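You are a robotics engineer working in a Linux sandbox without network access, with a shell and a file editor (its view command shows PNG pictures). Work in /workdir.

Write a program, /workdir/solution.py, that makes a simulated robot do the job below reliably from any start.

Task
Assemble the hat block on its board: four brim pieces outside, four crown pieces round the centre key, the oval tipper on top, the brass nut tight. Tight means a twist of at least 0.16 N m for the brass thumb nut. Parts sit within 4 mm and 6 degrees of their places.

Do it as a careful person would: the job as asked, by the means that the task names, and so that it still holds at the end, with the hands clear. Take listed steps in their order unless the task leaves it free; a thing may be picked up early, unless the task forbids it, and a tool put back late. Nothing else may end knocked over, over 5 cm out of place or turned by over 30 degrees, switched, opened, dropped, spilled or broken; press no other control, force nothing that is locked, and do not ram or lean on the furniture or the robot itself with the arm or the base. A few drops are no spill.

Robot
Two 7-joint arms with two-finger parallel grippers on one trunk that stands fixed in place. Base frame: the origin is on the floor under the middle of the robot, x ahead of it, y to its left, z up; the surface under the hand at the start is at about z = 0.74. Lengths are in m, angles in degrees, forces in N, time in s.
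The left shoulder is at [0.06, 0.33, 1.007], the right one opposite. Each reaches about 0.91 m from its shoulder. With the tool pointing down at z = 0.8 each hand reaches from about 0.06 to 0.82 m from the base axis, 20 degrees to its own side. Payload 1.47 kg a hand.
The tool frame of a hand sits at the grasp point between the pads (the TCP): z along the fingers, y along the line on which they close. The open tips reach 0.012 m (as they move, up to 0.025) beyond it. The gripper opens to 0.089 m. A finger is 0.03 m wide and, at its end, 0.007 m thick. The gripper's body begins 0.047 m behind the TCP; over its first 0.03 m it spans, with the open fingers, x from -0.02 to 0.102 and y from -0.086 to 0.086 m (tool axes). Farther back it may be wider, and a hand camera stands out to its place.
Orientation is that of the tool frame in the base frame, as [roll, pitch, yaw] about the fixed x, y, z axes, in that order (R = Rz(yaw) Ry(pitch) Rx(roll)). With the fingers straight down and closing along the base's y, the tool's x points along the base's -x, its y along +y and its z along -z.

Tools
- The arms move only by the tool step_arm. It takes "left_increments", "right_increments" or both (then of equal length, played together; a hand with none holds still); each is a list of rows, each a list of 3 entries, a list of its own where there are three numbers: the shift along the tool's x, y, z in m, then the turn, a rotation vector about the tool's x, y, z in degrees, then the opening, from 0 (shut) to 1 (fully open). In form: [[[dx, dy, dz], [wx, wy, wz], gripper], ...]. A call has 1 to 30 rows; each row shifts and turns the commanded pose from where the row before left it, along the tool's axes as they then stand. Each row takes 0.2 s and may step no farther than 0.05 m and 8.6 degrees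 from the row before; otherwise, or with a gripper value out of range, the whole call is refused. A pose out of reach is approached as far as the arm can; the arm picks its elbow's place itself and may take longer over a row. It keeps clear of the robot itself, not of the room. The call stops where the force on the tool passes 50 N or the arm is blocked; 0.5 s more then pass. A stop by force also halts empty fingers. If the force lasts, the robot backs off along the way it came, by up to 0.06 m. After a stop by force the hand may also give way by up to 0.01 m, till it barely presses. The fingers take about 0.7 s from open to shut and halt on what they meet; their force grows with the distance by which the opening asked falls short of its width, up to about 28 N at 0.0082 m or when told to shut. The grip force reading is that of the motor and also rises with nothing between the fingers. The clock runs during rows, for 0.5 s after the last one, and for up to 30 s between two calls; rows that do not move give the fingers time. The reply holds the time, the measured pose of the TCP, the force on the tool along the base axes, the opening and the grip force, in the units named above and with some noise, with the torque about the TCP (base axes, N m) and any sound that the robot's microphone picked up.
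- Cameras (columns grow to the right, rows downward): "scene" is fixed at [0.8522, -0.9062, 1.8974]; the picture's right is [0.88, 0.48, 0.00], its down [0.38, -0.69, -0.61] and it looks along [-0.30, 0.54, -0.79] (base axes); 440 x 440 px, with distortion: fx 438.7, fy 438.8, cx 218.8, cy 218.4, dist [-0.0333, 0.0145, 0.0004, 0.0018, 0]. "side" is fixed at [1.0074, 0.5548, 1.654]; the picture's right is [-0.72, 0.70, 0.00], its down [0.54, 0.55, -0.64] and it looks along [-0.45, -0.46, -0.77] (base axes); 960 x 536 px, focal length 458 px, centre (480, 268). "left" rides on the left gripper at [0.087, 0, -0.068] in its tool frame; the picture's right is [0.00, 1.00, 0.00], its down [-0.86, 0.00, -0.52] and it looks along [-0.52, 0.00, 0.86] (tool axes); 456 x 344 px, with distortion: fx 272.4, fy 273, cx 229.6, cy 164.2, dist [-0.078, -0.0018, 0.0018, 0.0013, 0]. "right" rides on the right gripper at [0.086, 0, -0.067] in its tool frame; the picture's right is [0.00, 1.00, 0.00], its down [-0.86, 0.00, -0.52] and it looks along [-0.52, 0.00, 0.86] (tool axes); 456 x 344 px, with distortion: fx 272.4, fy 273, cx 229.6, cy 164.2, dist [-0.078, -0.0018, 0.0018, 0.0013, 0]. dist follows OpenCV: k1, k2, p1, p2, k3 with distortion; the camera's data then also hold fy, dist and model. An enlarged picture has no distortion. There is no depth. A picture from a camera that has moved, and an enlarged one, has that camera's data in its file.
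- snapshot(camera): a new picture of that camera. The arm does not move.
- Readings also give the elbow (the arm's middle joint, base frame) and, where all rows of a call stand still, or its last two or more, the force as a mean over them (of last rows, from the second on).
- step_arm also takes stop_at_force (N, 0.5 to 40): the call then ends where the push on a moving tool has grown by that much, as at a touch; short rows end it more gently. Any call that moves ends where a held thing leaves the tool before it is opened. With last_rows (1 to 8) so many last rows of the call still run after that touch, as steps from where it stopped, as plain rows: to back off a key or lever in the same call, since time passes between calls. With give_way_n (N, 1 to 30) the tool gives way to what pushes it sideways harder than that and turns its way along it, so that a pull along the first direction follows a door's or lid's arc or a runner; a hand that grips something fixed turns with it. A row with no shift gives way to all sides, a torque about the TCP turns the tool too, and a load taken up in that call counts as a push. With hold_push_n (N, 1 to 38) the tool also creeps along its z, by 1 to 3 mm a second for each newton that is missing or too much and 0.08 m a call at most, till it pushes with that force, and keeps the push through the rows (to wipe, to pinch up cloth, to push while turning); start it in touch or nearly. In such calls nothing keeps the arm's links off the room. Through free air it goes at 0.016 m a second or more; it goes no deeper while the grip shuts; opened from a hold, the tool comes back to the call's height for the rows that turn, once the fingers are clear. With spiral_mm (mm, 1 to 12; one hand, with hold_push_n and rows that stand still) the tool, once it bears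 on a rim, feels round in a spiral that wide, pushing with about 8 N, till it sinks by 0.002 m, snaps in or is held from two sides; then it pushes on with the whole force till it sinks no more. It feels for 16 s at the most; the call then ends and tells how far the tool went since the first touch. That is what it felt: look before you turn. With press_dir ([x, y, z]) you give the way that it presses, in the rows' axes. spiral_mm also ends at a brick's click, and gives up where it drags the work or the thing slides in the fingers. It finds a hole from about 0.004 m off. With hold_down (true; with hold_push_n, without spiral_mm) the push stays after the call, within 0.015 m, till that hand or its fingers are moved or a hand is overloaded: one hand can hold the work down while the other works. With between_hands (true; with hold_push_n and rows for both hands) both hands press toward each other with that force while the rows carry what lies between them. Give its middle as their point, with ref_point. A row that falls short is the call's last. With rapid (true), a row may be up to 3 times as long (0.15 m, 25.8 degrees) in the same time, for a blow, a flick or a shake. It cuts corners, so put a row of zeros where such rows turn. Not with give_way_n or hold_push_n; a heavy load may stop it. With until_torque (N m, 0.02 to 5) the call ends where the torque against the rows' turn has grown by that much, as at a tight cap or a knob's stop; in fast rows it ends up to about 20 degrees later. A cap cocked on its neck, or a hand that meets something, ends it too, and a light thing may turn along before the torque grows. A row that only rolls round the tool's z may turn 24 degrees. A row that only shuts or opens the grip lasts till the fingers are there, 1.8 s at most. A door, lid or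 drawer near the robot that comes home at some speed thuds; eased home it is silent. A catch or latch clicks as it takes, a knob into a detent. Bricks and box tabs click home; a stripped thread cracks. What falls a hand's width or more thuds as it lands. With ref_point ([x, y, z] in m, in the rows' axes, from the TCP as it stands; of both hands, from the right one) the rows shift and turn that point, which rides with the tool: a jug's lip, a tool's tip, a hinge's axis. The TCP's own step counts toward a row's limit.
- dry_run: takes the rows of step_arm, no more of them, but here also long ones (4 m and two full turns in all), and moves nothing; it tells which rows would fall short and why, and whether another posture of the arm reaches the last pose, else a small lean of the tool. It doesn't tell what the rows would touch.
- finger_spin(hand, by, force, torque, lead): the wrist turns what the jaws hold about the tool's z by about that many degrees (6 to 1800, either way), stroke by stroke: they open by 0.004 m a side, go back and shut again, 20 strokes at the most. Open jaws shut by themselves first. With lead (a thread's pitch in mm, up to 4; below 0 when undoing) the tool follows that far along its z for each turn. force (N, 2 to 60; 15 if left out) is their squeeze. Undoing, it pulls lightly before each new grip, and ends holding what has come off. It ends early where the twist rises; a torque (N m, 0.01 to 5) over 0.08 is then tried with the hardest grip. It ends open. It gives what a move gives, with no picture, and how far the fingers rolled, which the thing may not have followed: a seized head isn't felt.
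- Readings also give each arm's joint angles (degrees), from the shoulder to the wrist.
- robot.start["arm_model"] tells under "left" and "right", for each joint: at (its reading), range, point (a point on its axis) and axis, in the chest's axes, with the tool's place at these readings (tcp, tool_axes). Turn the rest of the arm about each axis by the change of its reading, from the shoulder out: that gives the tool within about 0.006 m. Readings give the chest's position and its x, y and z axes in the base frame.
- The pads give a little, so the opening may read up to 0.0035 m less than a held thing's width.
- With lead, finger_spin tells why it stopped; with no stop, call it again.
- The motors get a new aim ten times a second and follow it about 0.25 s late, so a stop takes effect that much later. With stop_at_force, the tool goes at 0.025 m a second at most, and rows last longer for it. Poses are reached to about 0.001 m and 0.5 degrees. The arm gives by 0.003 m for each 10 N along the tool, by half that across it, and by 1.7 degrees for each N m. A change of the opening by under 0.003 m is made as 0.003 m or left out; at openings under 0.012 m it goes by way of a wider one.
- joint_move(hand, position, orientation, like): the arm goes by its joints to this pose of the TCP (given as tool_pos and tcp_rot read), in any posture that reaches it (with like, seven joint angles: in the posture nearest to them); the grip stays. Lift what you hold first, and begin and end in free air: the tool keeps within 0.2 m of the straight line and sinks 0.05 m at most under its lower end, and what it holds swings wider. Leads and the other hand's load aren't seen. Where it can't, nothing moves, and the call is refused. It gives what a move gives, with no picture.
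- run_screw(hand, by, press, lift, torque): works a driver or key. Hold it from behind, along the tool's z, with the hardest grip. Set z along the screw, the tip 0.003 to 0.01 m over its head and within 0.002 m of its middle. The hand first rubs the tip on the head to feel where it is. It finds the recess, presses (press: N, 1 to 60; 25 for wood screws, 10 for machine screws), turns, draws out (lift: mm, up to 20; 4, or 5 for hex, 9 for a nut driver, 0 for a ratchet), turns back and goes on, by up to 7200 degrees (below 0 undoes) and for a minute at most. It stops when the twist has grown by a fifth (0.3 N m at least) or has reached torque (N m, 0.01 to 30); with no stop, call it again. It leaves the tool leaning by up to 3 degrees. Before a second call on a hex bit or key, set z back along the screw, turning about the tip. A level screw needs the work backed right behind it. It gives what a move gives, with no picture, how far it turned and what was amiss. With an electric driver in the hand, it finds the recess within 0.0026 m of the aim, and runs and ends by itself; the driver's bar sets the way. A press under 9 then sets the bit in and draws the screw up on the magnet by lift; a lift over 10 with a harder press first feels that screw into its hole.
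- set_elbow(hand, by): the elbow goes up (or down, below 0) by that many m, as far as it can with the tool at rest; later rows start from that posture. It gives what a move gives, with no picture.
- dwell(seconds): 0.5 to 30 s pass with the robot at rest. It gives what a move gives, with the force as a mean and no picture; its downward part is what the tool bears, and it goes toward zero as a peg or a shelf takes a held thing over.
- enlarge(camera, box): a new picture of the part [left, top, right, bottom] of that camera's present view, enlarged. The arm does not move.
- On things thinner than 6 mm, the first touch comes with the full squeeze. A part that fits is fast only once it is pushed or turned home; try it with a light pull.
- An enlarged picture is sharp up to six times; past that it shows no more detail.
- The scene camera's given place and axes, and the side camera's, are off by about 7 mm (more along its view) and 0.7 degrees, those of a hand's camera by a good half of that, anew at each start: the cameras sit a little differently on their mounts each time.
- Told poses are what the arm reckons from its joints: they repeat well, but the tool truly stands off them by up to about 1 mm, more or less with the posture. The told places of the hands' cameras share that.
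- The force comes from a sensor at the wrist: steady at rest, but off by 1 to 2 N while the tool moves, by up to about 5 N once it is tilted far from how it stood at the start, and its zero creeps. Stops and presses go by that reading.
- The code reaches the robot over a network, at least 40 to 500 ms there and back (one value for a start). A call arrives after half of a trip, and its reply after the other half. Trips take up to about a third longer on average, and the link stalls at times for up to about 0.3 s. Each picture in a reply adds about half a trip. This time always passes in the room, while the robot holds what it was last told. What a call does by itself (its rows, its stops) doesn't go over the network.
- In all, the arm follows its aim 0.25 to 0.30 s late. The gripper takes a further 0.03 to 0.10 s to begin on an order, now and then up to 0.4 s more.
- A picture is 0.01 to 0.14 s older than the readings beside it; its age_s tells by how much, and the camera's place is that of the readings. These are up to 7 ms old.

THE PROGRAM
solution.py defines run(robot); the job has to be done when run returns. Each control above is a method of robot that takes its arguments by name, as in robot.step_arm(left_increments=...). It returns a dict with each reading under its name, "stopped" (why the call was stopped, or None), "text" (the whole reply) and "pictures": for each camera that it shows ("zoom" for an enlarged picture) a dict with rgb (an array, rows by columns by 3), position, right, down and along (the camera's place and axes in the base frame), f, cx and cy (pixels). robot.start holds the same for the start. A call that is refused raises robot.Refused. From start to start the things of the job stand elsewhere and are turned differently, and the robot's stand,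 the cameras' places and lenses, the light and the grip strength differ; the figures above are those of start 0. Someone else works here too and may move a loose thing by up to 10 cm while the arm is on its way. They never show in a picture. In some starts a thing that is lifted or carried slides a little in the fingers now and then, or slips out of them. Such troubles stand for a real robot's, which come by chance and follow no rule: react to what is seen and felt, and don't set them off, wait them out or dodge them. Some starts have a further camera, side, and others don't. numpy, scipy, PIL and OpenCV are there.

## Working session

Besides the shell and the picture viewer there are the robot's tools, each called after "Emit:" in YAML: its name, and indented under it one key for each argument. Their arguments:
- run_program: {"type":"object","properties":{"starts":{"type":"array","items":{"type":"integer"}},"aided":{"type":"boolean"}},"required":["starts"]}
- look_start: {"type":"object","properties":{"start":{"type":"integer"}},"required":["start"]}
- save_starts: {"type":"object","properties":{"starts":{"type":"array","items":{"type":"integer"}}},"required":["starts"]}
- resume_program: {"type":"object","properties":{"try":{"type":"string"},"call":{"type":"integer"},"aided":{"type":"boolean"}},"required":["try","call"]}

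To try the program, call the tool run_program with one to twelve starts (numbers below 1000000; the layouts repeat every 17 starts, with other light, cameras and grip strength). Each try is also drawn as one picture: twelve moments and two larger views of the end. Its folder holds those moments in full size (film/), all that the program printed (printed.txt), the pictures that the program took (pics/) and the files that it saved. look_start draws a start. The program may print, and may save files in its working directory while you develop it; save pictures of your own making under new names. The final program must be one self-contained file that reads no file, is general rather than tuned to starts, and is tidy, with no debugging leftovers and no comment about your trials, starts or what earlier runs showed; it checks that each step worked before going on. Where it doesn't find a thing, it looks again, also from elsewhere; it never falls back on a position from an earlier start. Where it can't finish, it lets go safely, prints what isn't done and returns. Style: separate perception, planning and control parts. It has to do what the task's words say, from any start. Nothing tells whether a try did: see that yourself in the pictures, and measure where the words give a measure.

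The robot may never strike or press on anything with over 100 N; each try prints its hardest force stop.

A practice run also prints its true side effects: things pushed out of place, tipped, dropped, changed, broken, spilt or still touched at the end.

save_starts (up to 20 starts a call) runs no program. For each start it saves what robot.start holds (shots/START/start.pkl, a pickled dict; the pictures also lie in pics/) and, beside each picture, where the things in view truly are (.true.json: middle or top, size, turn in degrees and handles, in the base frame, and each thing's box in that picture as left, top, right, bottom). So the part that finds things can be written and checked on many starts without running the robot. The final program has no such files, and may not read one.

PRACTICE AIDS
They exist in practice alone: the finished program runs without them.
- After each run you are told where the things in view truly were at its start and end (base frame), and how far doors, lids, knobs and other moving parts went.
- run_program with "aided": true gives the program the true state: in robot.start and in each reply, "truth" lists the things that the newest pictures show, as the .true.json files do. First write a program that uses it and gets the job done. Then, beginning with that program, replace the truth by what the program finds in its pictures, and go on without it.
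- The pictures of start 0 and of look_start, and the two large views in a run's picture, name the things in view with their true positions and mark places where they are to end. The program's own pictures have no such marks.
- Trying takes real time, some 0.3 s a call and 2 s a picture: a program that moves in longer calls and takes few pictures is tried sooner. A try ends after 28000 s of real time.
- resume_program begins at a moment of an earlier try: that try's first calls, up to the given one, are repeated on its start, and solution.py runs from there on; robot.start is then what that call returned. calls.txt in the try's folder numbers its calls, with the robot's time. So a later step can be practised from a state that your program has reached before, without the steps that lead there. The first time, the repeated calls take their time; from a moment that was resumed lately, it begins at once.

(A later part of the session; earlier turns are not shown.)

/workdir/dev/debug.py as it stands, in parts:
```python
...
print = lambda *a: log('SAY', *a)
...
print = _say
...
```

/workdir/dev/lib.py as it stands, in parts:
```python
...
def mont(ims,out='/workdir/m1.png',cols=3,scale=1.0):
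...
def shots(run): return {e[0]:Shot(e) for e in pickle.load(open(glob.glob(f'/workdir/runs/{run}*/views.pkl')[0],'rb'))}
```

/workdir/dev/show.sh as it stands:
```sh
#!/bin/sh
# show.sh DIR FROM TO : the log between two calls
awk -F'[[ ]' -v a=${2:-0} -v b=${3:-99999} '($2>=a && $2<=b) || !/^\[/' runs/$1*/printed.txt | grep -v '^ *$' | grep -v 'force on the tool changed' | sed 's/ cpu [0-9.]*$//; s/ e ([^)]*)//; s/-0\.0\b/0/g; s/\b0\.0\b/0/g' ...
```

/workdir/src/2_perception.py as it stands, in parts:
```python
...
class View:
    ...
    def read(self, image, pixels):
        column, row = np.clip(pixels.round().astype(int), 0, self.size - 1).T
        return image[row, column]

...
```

```bash
cd /workdir && W=230 dev/show.sh 023_start0 128 214
```

```text
[130 273]   loose 0.95 [780.6 251.5 751.5] -97.3
[131 275]   gap 73.0 -> 72.4 [-0.1  0.1  0. ]
[134 285]   feel  (1.1 0.7 0.4|0.3 0 0.2) [ 0.2 -0.2  0.1] 
[135 285]   loose 0.84 [780.3 251.3 751.5] -97.3
[136 287]   feel  (-0.9 -0.5 0.1|0.3 0 0.1) [0.1 0.  0.2] 
[137 290]   feel  (0.6 -0.4 -0.4|0.3 0 0.1) [ 0.   0.  -0.1] 
[138 292]   gap 0 -> 51.5 [0.1 0.  0.3]
[143 303]   held 0.96 (0.2 -0.8 -1.5|0.5 -0.3 0.2)
[143 303]   asm True 0.73 [479.7  47.2 740.8] 90.35 (1.1 -0.7| -0.7) (-2.7 -0.1 0|0 0 1.0)
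[146 314]   feel  (-0.2 0.7 1.3|0.1 0.2 0.1) [ 0.2 -0.1 -1.2] 
[147 314]   held 0.72 (-2.5 -1.7 4.5|-1.6 -10.5 -1.3)
[147 314]   asm True 0.85 [479.5  46.8 740.8] 90.35 (1.1 -0.7| -0.7) (-2.7 -0.2 0|0 0 0.9)
[148 318]   feel  (-0.2 0.6 0.5|-0.1 0 -0.1) [-0.3  0.1 -1. ] 
[148 318]   square (-0.2 0.6 0.5|-0.1 0 -0.1)
[149 321]   feel  (-0.8 -0.3 -0.8|-0.1 0.1 0) [-0.1  0.  -1.1] 
[150 323]   feel  (-0.3 0 0.1|-0.2 0.1 -0.2) [-0.9 -1.1 -0.8] 
[151 324]   feel  (-0.1 0.3 1.2|-0.2 0.1 -0.2) [-1.2 -0.9 -0.9] 
[152 327]   feel TOUCH (1.1 -0.1 3.9|0.1 0.2 0) [-0.1  0.2 -0.5] [51.4, 29.2, -4.2, 110.2, -24.3, 31.7, 66.8]
[153 327]   held 0.80 (2.5 -0.4 2.3|-1.8 -4.7 -2.7)
[153 327] SAY The short brim piece did not go in; trying again.
[153 327]   TRUTH sbp[0.487, -0.073, 0.772] y-86.0 t1
[155 329]   held 0.94 (2.7 -2.2 6.3|-1.6 -10.0 -5.3)
[155 329]   asm True 0.80 [479.7  46.9 740.8] 90.35 (1.1 -0.6| -0.7) (-2.4 0.4 0|0 0 1.1)
[156 331]   feel  (0.1 -0.2 -0.3|0 0 0.3) [ 0.   0.1 -1.1] 
[159 336]   square (-0.4 0.1 0.3|-0.1 0.1 0.1)
[160 339]   feel  (0 0.1 0.1|0 0.1 0.2) [-0.3 -0.1 -1. ] 
[161 340]   feel  (0.8 -0.6 0.1|-0.1 0.1 0.1) [ 0.  -0.1 -0.9] 
[162 342]   feel  (0 0.7 0.3|-0.1 0.1 0.1) [-0.1  0.  -1.1] 
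[163 344]   feel TOUCH (0 -0.3 2.7|0.2 0 0.2) [-0.2 -0.3 -0.1] [51.1, 28.7, -3.4, 111.0, -24.8, 31.7, 63.7]
[164 344]   held 0.94 (2.6 -2.2 5.6|-2.0 -9.8 -5.3)
[165 346]   gap 56.5 -> 56.2 [-0.1 -0.3  0. ]
[166 350]   feel  (0.2 0.3 0.8|0 0 0) [ 0.   0.2 -0.3] 
[174 355]   asm True 0.83 [479.1  47.2 741. ] 91.16 (0.8 -0.5| -0.7) (-2.8 0.5 0|0 0 1.3) (0.2 -1.7 0|0 0 -0.5)
[174 355] INSP 0.85 0.94 0.94 TRUE board [0.48, 0.046] -90.0 lbp(5.0 -0.5 -0.8|-2 t0) lbp(-5.0 0.5 -0.8|3 t0) sbp(0.5 1.0 -0.8|1 t0)
[174 355] PLAN short brim piece left at [0.753 0.478] c0.5 p-8 r-0 g(7,-1) o73 seat[0.48 0.17]
[178 366]   loose 0.92 [752.7 478.8 751.5] -47.1
[179 368]   gap 73.0 -> 72.7 [ 0.  -0.3 -0.4]
[182 378]   feel  (0.1 0.5 0|-0.1 0 0.1) [ 0.4 -0.2 -0.4] 
[183 378]   loose 0.74 [752.9 479.1 751.5] -47.2
[184 380]   feel  (-0.3 0.1 -0.2|-0.1 0 0.1) [ 0.  -0.3  0. ] 
[185 382]   feel  (0.7 0.2 0.4|-0.1 0 0.1) [ 0.  -0.3 -0.1] 
[186 384]   gap 0 -> 51.5 [ 0.1 -0.1 -0.1]
[190 396]   held 0.91 (-1.0 -0.8 3.4|0.8 6.3 -0.5)
[190 396]   asm True 0.73 [479.9  47.5 740.6] 91.17 (0.8 -0.5| -0.7) (-2.8 0.5 0|0 0 1.3) (0.2 -1.7 0|0 0 -0.5)
[193 407]   feel  (0 0.7 0.3|0.1 0 0) [-0.2 -0.1 -0.9] 
[194 407]   held 0.92 (-1.8 -0.4 3.9|1.5 9.5 -1.7)
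[194 407]   asm True 0.81 [479.9  47.5 741. ] 91.16 (0.8 -0.6| -0.7) (-2.7 0.5 0|0 0 1.3) (0.2 -1.7 0|0 0 -0.5)
[195 409]   feel  (0.4 0 0.3|0.2 -0.1 0) [-0.3 -0.2 -0.7] 
[195 409]   square (0.4 0 0.3|0.2 -0.1 0)
[196 411]   feel TOUCH (0.5 -0.3 12.3|0.1 -0.1 0) [-0.5 -0.1  0.5] [25.6, 19.7, -9.3, 115.4, 10.8, 61.9, 9.5]
[197 416]   stopped step_arm stopped in row 1 (left hand): it sank and bears again, or is held from two sides; the commanded pose is now the measured one
[197 416]   spin ['left_tool_pos: [0.4803, 0.1768, 0.815]', 'left_tcp_rot: [176.4, 19.7, -0.3]', 'left_wrist_force: [0, 0.3, 0.8]', 'left_ft_torque: [-0.09, 0.03, 0.02]', 'left_finger_gap: 0.0508', 'left_finger_force: 25.7', 'the 
[198 417]   feel TOUCH (0.9 -0.2 2.2|-0.4 0.2 -0.1) [-0.4  0.6  2.6] [25.4, 20.0, -8.9, 115.8, 11.2, 61.5, 9.2]
[198 417]   WIGGLE True [-0.4  0.6  2.6]
[199 419]   feel TOUCH (-0.1 4.1 9.1|-0.1 -0.1 0) [ 0.1 -0.5  0.6] [25.3, 19.9, -8.9, 115.9, 11.3, 61.3, 9.0]
[200 436]   spin ['left_tool_pos: [0.4814, 0.177, 0.8165]', 'left_tcp_rot: [177.9, 17.4, -5.0]', 'left_wrist_force: [0.1, 2.7, 6.6]', 'left_ft_torque: [-0.19, 0.22, -0.14]', 'left_finger_gap: 0.0504', 'left_finger_force: 24.8', 't
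[201 438]   feel  (-0.5 -0.4 -0.5|0.2 0.3 -0.1) [-0.8  1.6  5.1] 
[201 438]   WIGGLE False [-0.8  1.6  5.1]
[202 438]   held 0.84 (0.6 0 5.3|3.2 -1.1 -3.2)
[202 438] SAY The short brim piece did not go in; trying again.
[202 438]   TRUTH sbp[0.474, 0.169, 0.787] y92.0 t11
[204 440]   held 0.91 (0.6 0.5 5.4|3.4 -0.5 -3.2)
[204 440]   asm True 0.72 [479.9  47.3 740.8] 91.15 (0.8 -0.6| -0.7) (-2.8 0.7 0|0 0 1.2) (0.2 -1.7 0|0 0 -0.5)
[205 443]   feel  (-0.7 -1.2 -1.0|0.4 -0.3 0) [-0.3 -0.1 -1. ] 
[209 449]   square (-0.3 -0.5 -0.7|0.4 -0.4 0)
[210 451]   feel TOUCH (0.5 -0.2 12.5|0.4 -0.3 0) [-0.5 -0.2 -0.6] [25.6, 11.9, -7.9, 126.8, 9.2, 47.8, 9.4]
[211 456]   stopped step_arm stopped in row 1 (left hand): the held thing left the tool; the commanded pose is now the measured one
[211 456]   spin ['left_tool_pos: [0.4795, 0.1805, 0.8198]', 'left_tcp_rot: [176.2, 7.3, -2.8]', 'left_wrist_force: [-0.1, 0, 0]', 'left_ft_torque: [-0.01, -0.02, 0]', 'left_finger_gap: 0', 'left_finger_force: 16.8', 'the left too
[211 456] SAY Looking again, because the part left the fingers.
[211 456]   TRUTH sbp[0.477, 0.168, 0.784] y92.0 t11
```

```bash
cd /workdir && W=200 dev/show.sh 023_start1 328 346; echo; W=200 dev/show.sh 023_start15 360 400 | grep -v "feel  ("; echo; W=200 dev/show.sh 023_start5 352 362
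```

```text
[328 573]   feel  (-0.1 -0.1 -0.1|0 0 -0.1) [ 0.1 -0.5  0.2] 
[329 576]   feel  (-0.3 0 0|0 0 -0.1) [0.  0.  0.3] 
[330 578]   gap 0 -> 52.5 [0.5 0.3 0.2]
[334 587]   held 0.98 (-0.6 1.3 -0.3|-0.3 -0.2 0.3)
[334 587]   asm True 0.73 [538.5  72.1 740.3] 92.94 (0.4 0 0|-0.1 0 -0.1) (0.5 0.1| -0.1) (0.4 0.2| -0.6)
[336 593]   feel TOUCH (-3.3 -3.3 15.6|-0.3 0 0) [ 0.5  0.2 -1.9] [29.8, 52.6, 17.5, 46.3, -11.9, 85.2, -51.0]
[336 593] SAY The long crown piece touched something on its way down; lifting it again.
[336 593]   TRUTH lcp[0.594, 0.072, 0.908] y-87.0 t3
[340 597]   held 0.98 (-0.7 1.2 -0.5|-0.1 0.2 0)
[340 597]   asm True 0.74 [538.6  72.3 740.3] 92.93 (0.4 0 0|-0.1 0 -0.1) (0.5 0.1| -0.1) (0.3 0.2| -0.6)
[342 604]   feel TOUCH (-3.8 -3.3 15.7|0.2 0.2 0.2) [ 0.6 -0.5 -1.8] [29.8, 52.5, 17.4, 46.5, -11.7, 85.0, -51.0]
[342 604] SAY The long crown piece touched something on its way down; lifting it again.
[342 604]   TRUTH lcp[0.593, 0.072, 0.908] y-87.0 t3
[346 608]   held 0.98 (-0.6 1.2 -0.7|-0.1 0.3 0)
[346 608]   asm True 0.73 [538.5  72.3 740.3] 92.93 (0.4 0 0|-0.1 0 -0.1) (0.5 0.1| -0.1) (0.3 0.2| -0.6)
[328 675]   feel  (-0.3 0.2 -0.2|0 -0.1 0) [ 0.5 -0.1 -3.5] 
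[329 677]   feel  (0.3 -0.5 0.3|0 -0.1 0) [ 0.9 -0.2 -3.1] 
[330 678]   feel  (0.2 0.7 -0.6|-0.1 0 0.1) [ 0.7 -0.5 -3.6] 
[331 680]   feel TOUCH (0 0.5 2.7|0 -0.1 0.1) [ 0.6 -0.3 -2.8] [28.4, 37.0, 20.6, 90.2, -12.2, 57.7, -34.4]
[332 680]   held 0.99 (1.0 -0.4 0.1|-0.4 0.2 0)
[333 682]   gap 58.9 -> 59.2 [-0.3  0.2  0.2]
[334 686]   feel  (0.2 0.1 -0.3|0 0 0) [ 0.7 -0.3 -0.6] 
[342 692]   asm True 0.87 [423.   85.7 741.1] 86.74 (0.4 0.2| -0.1) (0.5 0 0|0 0 0.2) (-0.3 0.3 0|0 0 -0.2)
[342 692] INSP 0.94 0.92 0.92 0.91 0.86 0.87 0.95 TRUE board [0.424, 0.085] 87.0 lbp(0.1 0.7 -0.8|0 t0) lbp(-0.9 0.6 -0.8|0 t0) sbp(0.7 -0.8 -0.8|0 t0) sbp(0.7 -0.8 -0.8|0 t0) scp(1.4 -0.6 -0.3|0 t0) 
[342 692] PLAN long crown piece right at [ 0.633 -0.15 ] c0.3 p0 r0 g(-14,3) o75 seat[0.37 0.09]
[346 702]   loose 0.95 [ 633.6 -150.2  790. ] -172.8
[330 556]   square (0.4 0.6 -0.1|-0.3 0.2 0.1)
[331 559]   feel  (-0.4 -0.3 0.8|-0.3 0.1 0.1) [ 0.3  0.  -3.4] 
[332 560]   feel  (0.1 0.1 -0.1|-0.3 0.2 0.3) [-0.2  0.2 -3. ] 
[333 561]   feel  (0 0.4 0.2|-0.1 -0.3 -0.2) [ 0.   0.3 -2.9] 
[334 562]   feel  (0.3 -0.5 0.1|-0.1 -0.4 -0.2) [ 0.4  0.7 -2.9] 
[335 563]   feel  (0.2 0 0.2|-0.1 -0.5 -0.2) [ 1.   0.5 -2.7] 
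[336 565]   feel TOUCH (0.5 0 3.7|-0.1 -0.4 -0.2) [ 1.3  0.5 -2.1] [40.2, 34.3, 16.2, 94.6, -15.4, 50.8, -26.7]
[337 565]   held 0.99 (-0.6 -0.2 -0.2|0.5 0 -0.2)
[338 566]   gap 58.9 -> 59.2 [1.8 0.1 0.4]
[339 570]   feel  (-1.1 0.4 0|0.1 0 0) [ 0.5  0.  -0.4] 
[329 618]   feel  (-0.2 -0.9 0.4|0 -0.4 -0.4) [ 0.2 -0.4 -4.4] 
[330 618]   held 0.90 (0.2 0.5 -0.4|0.1 0.4 0.1)
[330 618]   asm True 0.83 [450.5 -19.9 740.6] 90.09 (0.2 -0.1 0|0 0 0.2) (0.4 0.5 0|0 0 -0.3) (0.5 0 0|0 0 -0.1)
[331 620]   feel  (0 0.3 0.8|-0.2 -0.1 0.1) [ 0.3 -0.2 -4.4] 
[335 626]   square (-0.4 -0.1 0|-0.3 0 -0.2)
[336 628]   feel  (0.5 -0.2 -0.4|-0.3 0 -0.1) [ 0.4 -0.2 -4.4] 
[337 630]   feel  (0.2 -0.4 0.1|-0.3 0 -0.1) [ 0.3 -0.1 -4.6] 
[338 631]   feel  (-0.6 -0.6 -0.1|-0.3 0 -0.1) [ 0.4 -0.2 -4.4] 
[339 633]   feel  (-0.4 -0.4 -0.2|-0.3 0 -0.2) [ 0.4 -0.3 -4.4] 
[340 634]   feel  (0.2 0.1 -0.2|-0.3 0.1 -0.1) [-0.3 -0.5 -4.5] 
[341 636]   feel TOUCH (-0.1 0.2 2.8|-0.3 0 -0.1) [ 0.2 -0.3 -4.1] [20.1, 28.0, 17.6, 103.9, -8.9, 52.4, -48.6]
[342 636]   held 1.00 (0.2 0.3 -0.2|-0.1 0.3 0.2)
[343 637]   gap 59.0 -> 59.1 [-0.8  0.  -1.4]
[344 641]   feel  (-0.3 0.9 0|0 0 0) [ 0.4 -0.2 -1.3] 
[330 525]   held 0.92 (-0.4 -0.6 -0.2|0 0.3 0)
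[330 525]   asm True 0.72 [480.9 132.6 741. ] 173.67 (0.2 0.5 0|0 0 0.3) (0.6 0 0|0 0 0.3) (-0.1 -0.5 0|0.1 0 0.1)
[333 534]   feel  (-0.7 -0.6 -0.5|0 0.2 -0.1) [-0.1  0.3 -1.8] 
[334 534]   held 0.96 (-1.2 -0.6 -0.9|0 1.5 0)
[334 534]   asm True 0.82 [480.9 132.5 740.6] 173.63 (0.2 0.4 0|0 0 0.3) (0.6 0 0|0 0 0.3) (-0.1 -0.5 0|0.1 0 0.1)
[335 535]   feel  (0.7 0 -0.5|0.2 0.2 0.1) [ 0.2  0.3 -1.6] 
[336 536]   square (0.7 -0.2 -0.2|0.2 0.1 0.1)
[337 539]   feel  (-0.5 0 0.8|0.2 0.1 0.1) [ 0.1  0.1 -1.8] 
[338 541]   feel  (-0.6 -0.1 -0.6|0.2 0.2 0.1) [ 0.   0.2 -2. ] 
[339 542]   feel  (-0.7 0.1 -0.1|0.2 0.2 0.1) [-0.2  0.1 -2. ] 
[340 544]   feel TOUCH (-0.3 0.1 3.8|0.1 0.1 0.1) [-0.4  0.4 -0.2] [43.8, 46.3, -1.3, 69.8, 2.4, 64.9, 48.2]
[341 544]   held 0.96 (-1.1 -0.5 -1.2|0 1.2 0)
[342 545]   gap 60.5 -> 60.4 [ 0.   0.3 -0.4]
[343 548]   feel  (0.1 0.2 0|0.1 0 0) [ 0.2  0.3 -0.4] 
[344 596]   asm True 0.69 [444.4  89.2 740.1] 86.94 (0 0.1 0|0 0 0.1) (0.8 0.3 0|0 0 0.6) (0.3 1.0 0|0.1 -0.1 -0.1)
[344 596] UPDATE True 14 missing ['short crown piece']

[362 572]   gap 0 -> 51.2 [ 0.  -0.2 -0.3]
[366 581]   held 0.94 (-0.1 -1.3 -0.1|0.4 0.1 -0.3)
[366 581]   asm True 0.76 [480.7 132.7 740.6] 173.66 (0.5 -0.1 0|0 0 0.3) (-0.1 -0.5 0|0.1 0 0.1) (0.3 0.2 0|0 0 0.1)
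[368 587]   feel TOUCH (-3.0 -2.8 12.2|0 0.2 0.1) [ 0.4  0.1 -2.9] [48.4, 52.8, 4.6, 44.9, -5.3, 85.5, 58.3]
[368 587] SAY The long crown piece touched something on its way down; lifting it again.
[368 587]   TRUTH lcp[0.484, 0.189, 0.906] y-6.0 t7
[372 591]   held 0.89 (0.1 -1.8 2.4|-0.6 -2.6 0.6)
[372 591]   asm True 0.76 [480.9 132.7 740.8] 173.66 (0.5 -0.1 0|0 0 0.3) (-0.1 -0.5 0|0.1 0 0.1) (0.3 0.1 0|0 0 0.1)
[376 600]   held 0.92 (0.3 -1.8 2.8|-0.1 -3.6 0.8)
[376 600]   asm True 0.80 [480.6 132.5 741. ] 173.63 (0.5 -0.1 0|0 0 0.3) (-0.1 -0.5 0|0.1 0 0.1) (0.5 0 0|0 0 0.1)
[377 601]   square (-0.3 -0.4 0.3|-0.1 -0.2 0)
[384 610]   held 0.95 (0.7 -1.8 2.9|0.1 -3.7 0.5)
[385 611]   gap 57.7 -> 57.2 [ 2.3  2.9 -1.5]
[386 612]   feel TOUCH (0.8 -0.6 -44.2|0 0.1 0.2) [ 1.2 -0.6  1.9] [49.0, 50.7, 3.4, 62.5, -7.8, 67.6, 59.5]
[386 612] SAY Looking again, because the hand touched something on its way.
[386 612]   TRUTH scp[0.544, 0.125, 0.81] y-8.0 t1
[396 622]   asm True 0.61 [480.3 132.5 741.4] 173.86 (-0.1 -0.5 0|0.1 0 0.1) (0.4 0 0|0 0 0.1) (0.2 0.3 0|0 0 0.3)
[396 622] UPDATE True 3 missing []

[352 566]   feel  (0.7 0.1 -0.5|0.4 0.1 0) [ 0.6  0.2 -3.4] 
[353 568]   feel  (-0.2 0.3 0.1|0.5 0.1 -0.1) [ 0.4  1.3 -3.5] 
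[354 568]   feel  (0.3 -0.1 0.5|0.6 0.2 -0.1) [ 0.3  2.1 -2.8] 
[355 570]   feel  (0.2 0 -0.2|0.4 0.1 -0.1) [ 0.4  0.4 -3.2] 
[356 571]   feel  (0.2 -0.8 -0.4|0.4 0.1 -0.1) [ 0.2  0.  -3.4] 
[357 573]   feel TOUCH (-0.2 0.4 3.0|0.4 0.1 0) [ 0.7  0.3 -2.4] [46.4, 54.5, 8.4, 57.4, -7.3, 69.9, 59.2]
[358 573]   held 0.99 (-2.2 -2.5 2.8|-1.3 0.9 -2.5)
[359 575]   gap 57.7 -> 57.3 [3.3 2.2 0.4]
[360 576]   feel TOUCH (0 -0.9 -55.0|-0.2 0.3 0.3) [ 0.9  0.4 -0.2] [46.4, 54.8, 8.4, 56.8, -7.3, 70.6, 58.8]
[360 576] SAY Looking again, because the hand touched something on its way.
[360 576]   TRUTH 
```

```bash
cd /workdir && W=200 dev/show.sh 023_start2 394 475 | grep -v "asm"; echo; W=200 dev/show.sh 023_start11 416 440
```

```text
[400 691] INSP 0.90 0.79 0.92 0.91 0.85 0.89 0.94 0.94 0.72 TRUE board [0.43, 0.086] -91.0 lbp(0.4 -0.5 -0.8|0 t0) lbp(1.4 0.6 -0.8|-1 t0) sbp(-0.5 0.1 -0.8|0 t0) sbp(0.5 -0.9 -0.8|0 t0) scp(1.3 0.1 -
[400 691] PLAN tipper left at [ 0.252 -0.262] c0.0 p0 r0 g(0,-0) o74 seat[0.43 0.09]
[404 704] SAY Looking again, because the hand fell short of its aim.
[404 704]   TRUTH 
[413 714] UPDATE True 3 missing []
[420 719] INSP 0.86 0.90 0.92 0.91 0.85 0.95 0.90 0.93 0.85 TRUE board [0.43, 0.086] -91.0 lbp(0.4 -0.5 -0.8|0 t0) lbp(1.4 0.6 -0.8|-1 t0) sbp(-0.5 0.1 -0.8|0 t0) sbp(0.5 -0.9 -0.8|0 t0) scp(1.3 0.1 -
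[420 719] PLAN tipper left at [ 0.252 -0.262] c0.0 p0 r0 g(0,-0) o74 seat[0.43 0.09]
[423 726] SAY Looking again, because the hand fell short of its aim.
[423 726]   TRUTH 
[432 737] UPDATE True 3 missing []
[439 742] INSP 0.87 0.90 0.92 0.92 0.85 0.95 0.90 0.93 0.86 TRUE board [0.43, 0.086] -91.0 lbp(0.4 -0.5 -0.8|0 t0) lbp(1.4 0.6 -0.8|-1 t0) sbp(-0.5 0.1 -0.8|0 t0) sbp(0.5 -0.9 -0.8|0 t0) scp(1.3 0.1 -
[439 742] PLAN tipper right at [ 0.252 -0.262] c0.0 p0 r0 g(0,-0) o74 seat[0.43 0.09]
[444 752]   loose 0.96 [ 252.2 -262.2  750.4] 110.9
[445 753]   gap 74.0 -> 74.1 [-0.2 -0.4  0.2]
[448 763]   feel  (-0.6 0.7 0.2|0.1 0.3 -0.2) [-0.2 -0.2  0.4] 
[449 763]   loose 0.94 [ 252.1 -262.4  750.4] 110.9
[450 765]   feel  (0.3 0.7 -0.6|0.1 0.3 -0.2) [ 0.  -0.5  0.7] 
[451 766]   feel  (-0.1 0.9 16.8|0.1 0.3 -0.2) [-0.1 -0.4  0.3] 
[452 768]   gap 0 -> 0 [-1.1 -1.3  9. ]
[453 770]   gap 74.0 -> 73.7 [ 0.  -0.3  0.1]
[453 770] SAY Looking again, because the fingers did not close on the tipper as they should.
[453 770]   TRUTH 
[463 785] UPDATE True 3 missing []
[470 790] INSP 0.88 0.81 0.89 0.89 0.81 0.89 0.91 0.92 0.75 TRUE board [0.43, 0.086] -91.0 lbp(0.4 -0.5 -0.8|0 t0) lbp(1.4 0.6 -0.8|-1 t0) sbp(-0.5 0.1 -0.8|0 t0) sbp(0.5 -0.9 -0.8|0 t0) scp(1.3 0.1 -
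[470 790] PLAN tipper right at [ 0.263 -0.258] c0.0 p0 r0 g(0,-0) o74 seat[0.43 0.09]
[474 797]   loose 0.94 [ 265.6 -257.5  750.4] 109.8
[475 799]   gap 74.0 -> 73.7 [-0.1 -0.3  0.5]

[416 686]   held 0.87 (0.2 -0.1 -0.9|0 0.2 0)
[416 686]   asm True 0.84 [485.5 167.2 740.4] 90.38 (-0.9 0.7 0|0 0 0.3) (0.4 0.2 0|0 0 -0.7) (-0.2 0.4 0|0 0 -0.2)
[417 689]   feel  (-0.3 -0.6 0.9|0.2 0.3 0.2) [ 0.6 -0.3 -1.3] 
[419 691]   square (-0.3 0.2 0.5|0.1 0 -0.1)
[420 694]   feel  (-0.4 0.8 -0.3|0 0 -0.1) [ 0.3 -0.2 -1.6] 
[421 697]   feel  (-0.1 0.5 -0.4|0.1 0 -0.1) [ 0.8 -0.3 -1.2] 
[422 700]   feel TOUCH (-0.3 -0.1 7.3|0.3 0 -0.1) [0.7 0.3 0.6] [38.2, 41.4, 20.8, 56.7, -13.6, 84.0, -34.8]
[423 702]   feel  (0.2 -0.4 6.9|0.2 -0.1 0.1) [-0.9 -1.9  7.7] 
[424 718]   spin ['right_tool_pos: [0.4857, 0.1645, 0.9852]', 'right_tcp_rot: [179.8, -0.3, 90.2]', 'right_wrist_force: [1.0, -0.3, 5.0]', 'right_ft_torque: [0.11, 0.07, 0]', 'right_finger_gap: 0.0219
[425 719]   feel  (-0.1 0 -0.1|-0.1 0.1 -0.8) [ 0.5 -1.1  4.2] 
[425 719]   WIGGLE False [ 0.5 -1.1  4.2]
[426 719]   held 0.79 (0.1 -0.4 -1.7|0 0.4 0)
[426 719] SAY The centre key did not go in; trying again.
[426 719]   TRUTH ckb[0.486, 0.166, 0.918] y90.0 t2
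[429 721]   held 0.84 (0 0.1 -1.9|0 0.8 0)
[429 721]   asm True 0.83 [485.2 167.4 740.5] 90.36 (-0.8 0.6 0|0 0 0.3) (0.4 0.3 0|0 0 -0.6) (-0.1 0.5 0|0 0 -0.2)
[430 724]   feel  (-0.3 0.5 1.5|-0.2 -0.1 0.1) [ 0.4 -0.1 -2.4] 
[431 725]   square (0.1 0.5 -0.1|-0.2 0 0)
[432 727]   feel  (0.8 -0.4 0|-0.2 0 0) [ 0.5 -0.2 -1.6] 
[433 730]   feel  (0.5 -0.3 0.5|-0.2 0 0.1) [ 0.3  0.  -1.7] 
[434 733]   feel TOUCH (0.6 -0.7 6.2|-0.3 0 0.1) [ 0.6 -0.2 -1.8] [39.2, 42.7, 20.1, 54.5, -14.2, 85.6, -34.9]
[435 735]   feel  (0.5 0.1 1.1|-0.1 -0.1 -0.1) [ 0.1 -0.9 -1.6] 
[436 741]   feel  (0.4 -0.4 -0.4|0.1 0 0) [ 0.3 -0.1 -1.8] 
[437 748]   feel  (0.2 -1.3 -0.7|0.1 0 0) [ 0.9  0.3 -2. ] 
[438 750]   feel TOUCH (0.6 -0.5 2.5|0.1 0.1 0) [0.6 0.  0.4] [37.2, 43.6, 19.7, 69.4, -14.9, 70.1, -33.4]
[439 750]   held 0.93 (-0.1 -0.1 -1.3|0 0 0)
[440 751]   gap 28.4 -> 28.7 [0.8 0.1 0.1]
```

```bash
cd /workdir && export OMP_NUM_THREADS=1 OPENBLAS_NUM_THREADS=1 && cat > /tmp/a.py <<'EOF'
exec(open('/workdir/dev/lib.py').read())
ims=[]
for run,k0 in (('023_start0',211),('023_start5',392),('023_start13',396),('023_start16',291)):
    S=shots(run); ks=[k for k in sorted(S) if k>k0]
    print(run,ks[:20])
    print([t for t in S[ks[2]].truth if t.get('tilt')])
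    ims+= [S[k].views[0].rgb for k in ks[:3]]
mont(ims,cols=3)
EOF
python3 /tmp/a.py; sed -n '449,453p' runs/023_start2/calls.txt | cut -c1-400
```

```text
023_start0 [215, 218, 221, 224, 227, 230, 233, 236, 239, 242, 246, 249, 252, 255, 258, 261, 264, 268, 271, 274]
[{'name': 'short brim piece', 'centre': [0.477, 0.168, 0.784], 'size': [0.067, 0.151, 0.023], 'yaw': 92.0, 'tilt': 11, 'foot_top_z': [0.758, 0.811]}]
023_start5 [395, 398, 401, 405, 408, 411, 414, 417, 420, 423, 427, 430, 433, 436, 439, 442, 445, 449, 452, 455]
[{'name': 'centre key block', 'centre': [0.593, -0.061, 0.77], 'size': [0.06, 0.054, 0.117], 'yaw': 29.0, 'tilt': 90, 'foot_top_z': [0.74, 0.8]}]
023_start13 [399, 402, 405, 409, 412, 415, 418, 421, 424, 427, 431, 434, 437, 440, 443, 446, 449, 453, 456, 459]
[{'name': 'long crown piece', 'centre': [0.635, -0.406, 0.767], 'size': [0.182, 0.054, 0.1], 'yaw': 18.0, 'tilt': 90, 'foot_top_z': [0.74, 0.794]}]
023_start16 [294, 297, 300, 304, 307, 310, 313, 316, 319, 322, 326, 329, 332, 335, 338, 341, 344, 348, 351, 354]
[{'name': 'short crown piece', 'centre': [0.336, -0.339, 0.781], 'size': [0.066, 0.054, 0.1], 'yaw': 153.0, 'tilt': 90, 'foot_top_z': [0.74, 0.822]}]
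449 763.3 s snapshot
450 765.0 s step_arm
451 766.5 s step_arm
452 768.4 s step_arm
453 770.3 s step_arm
```

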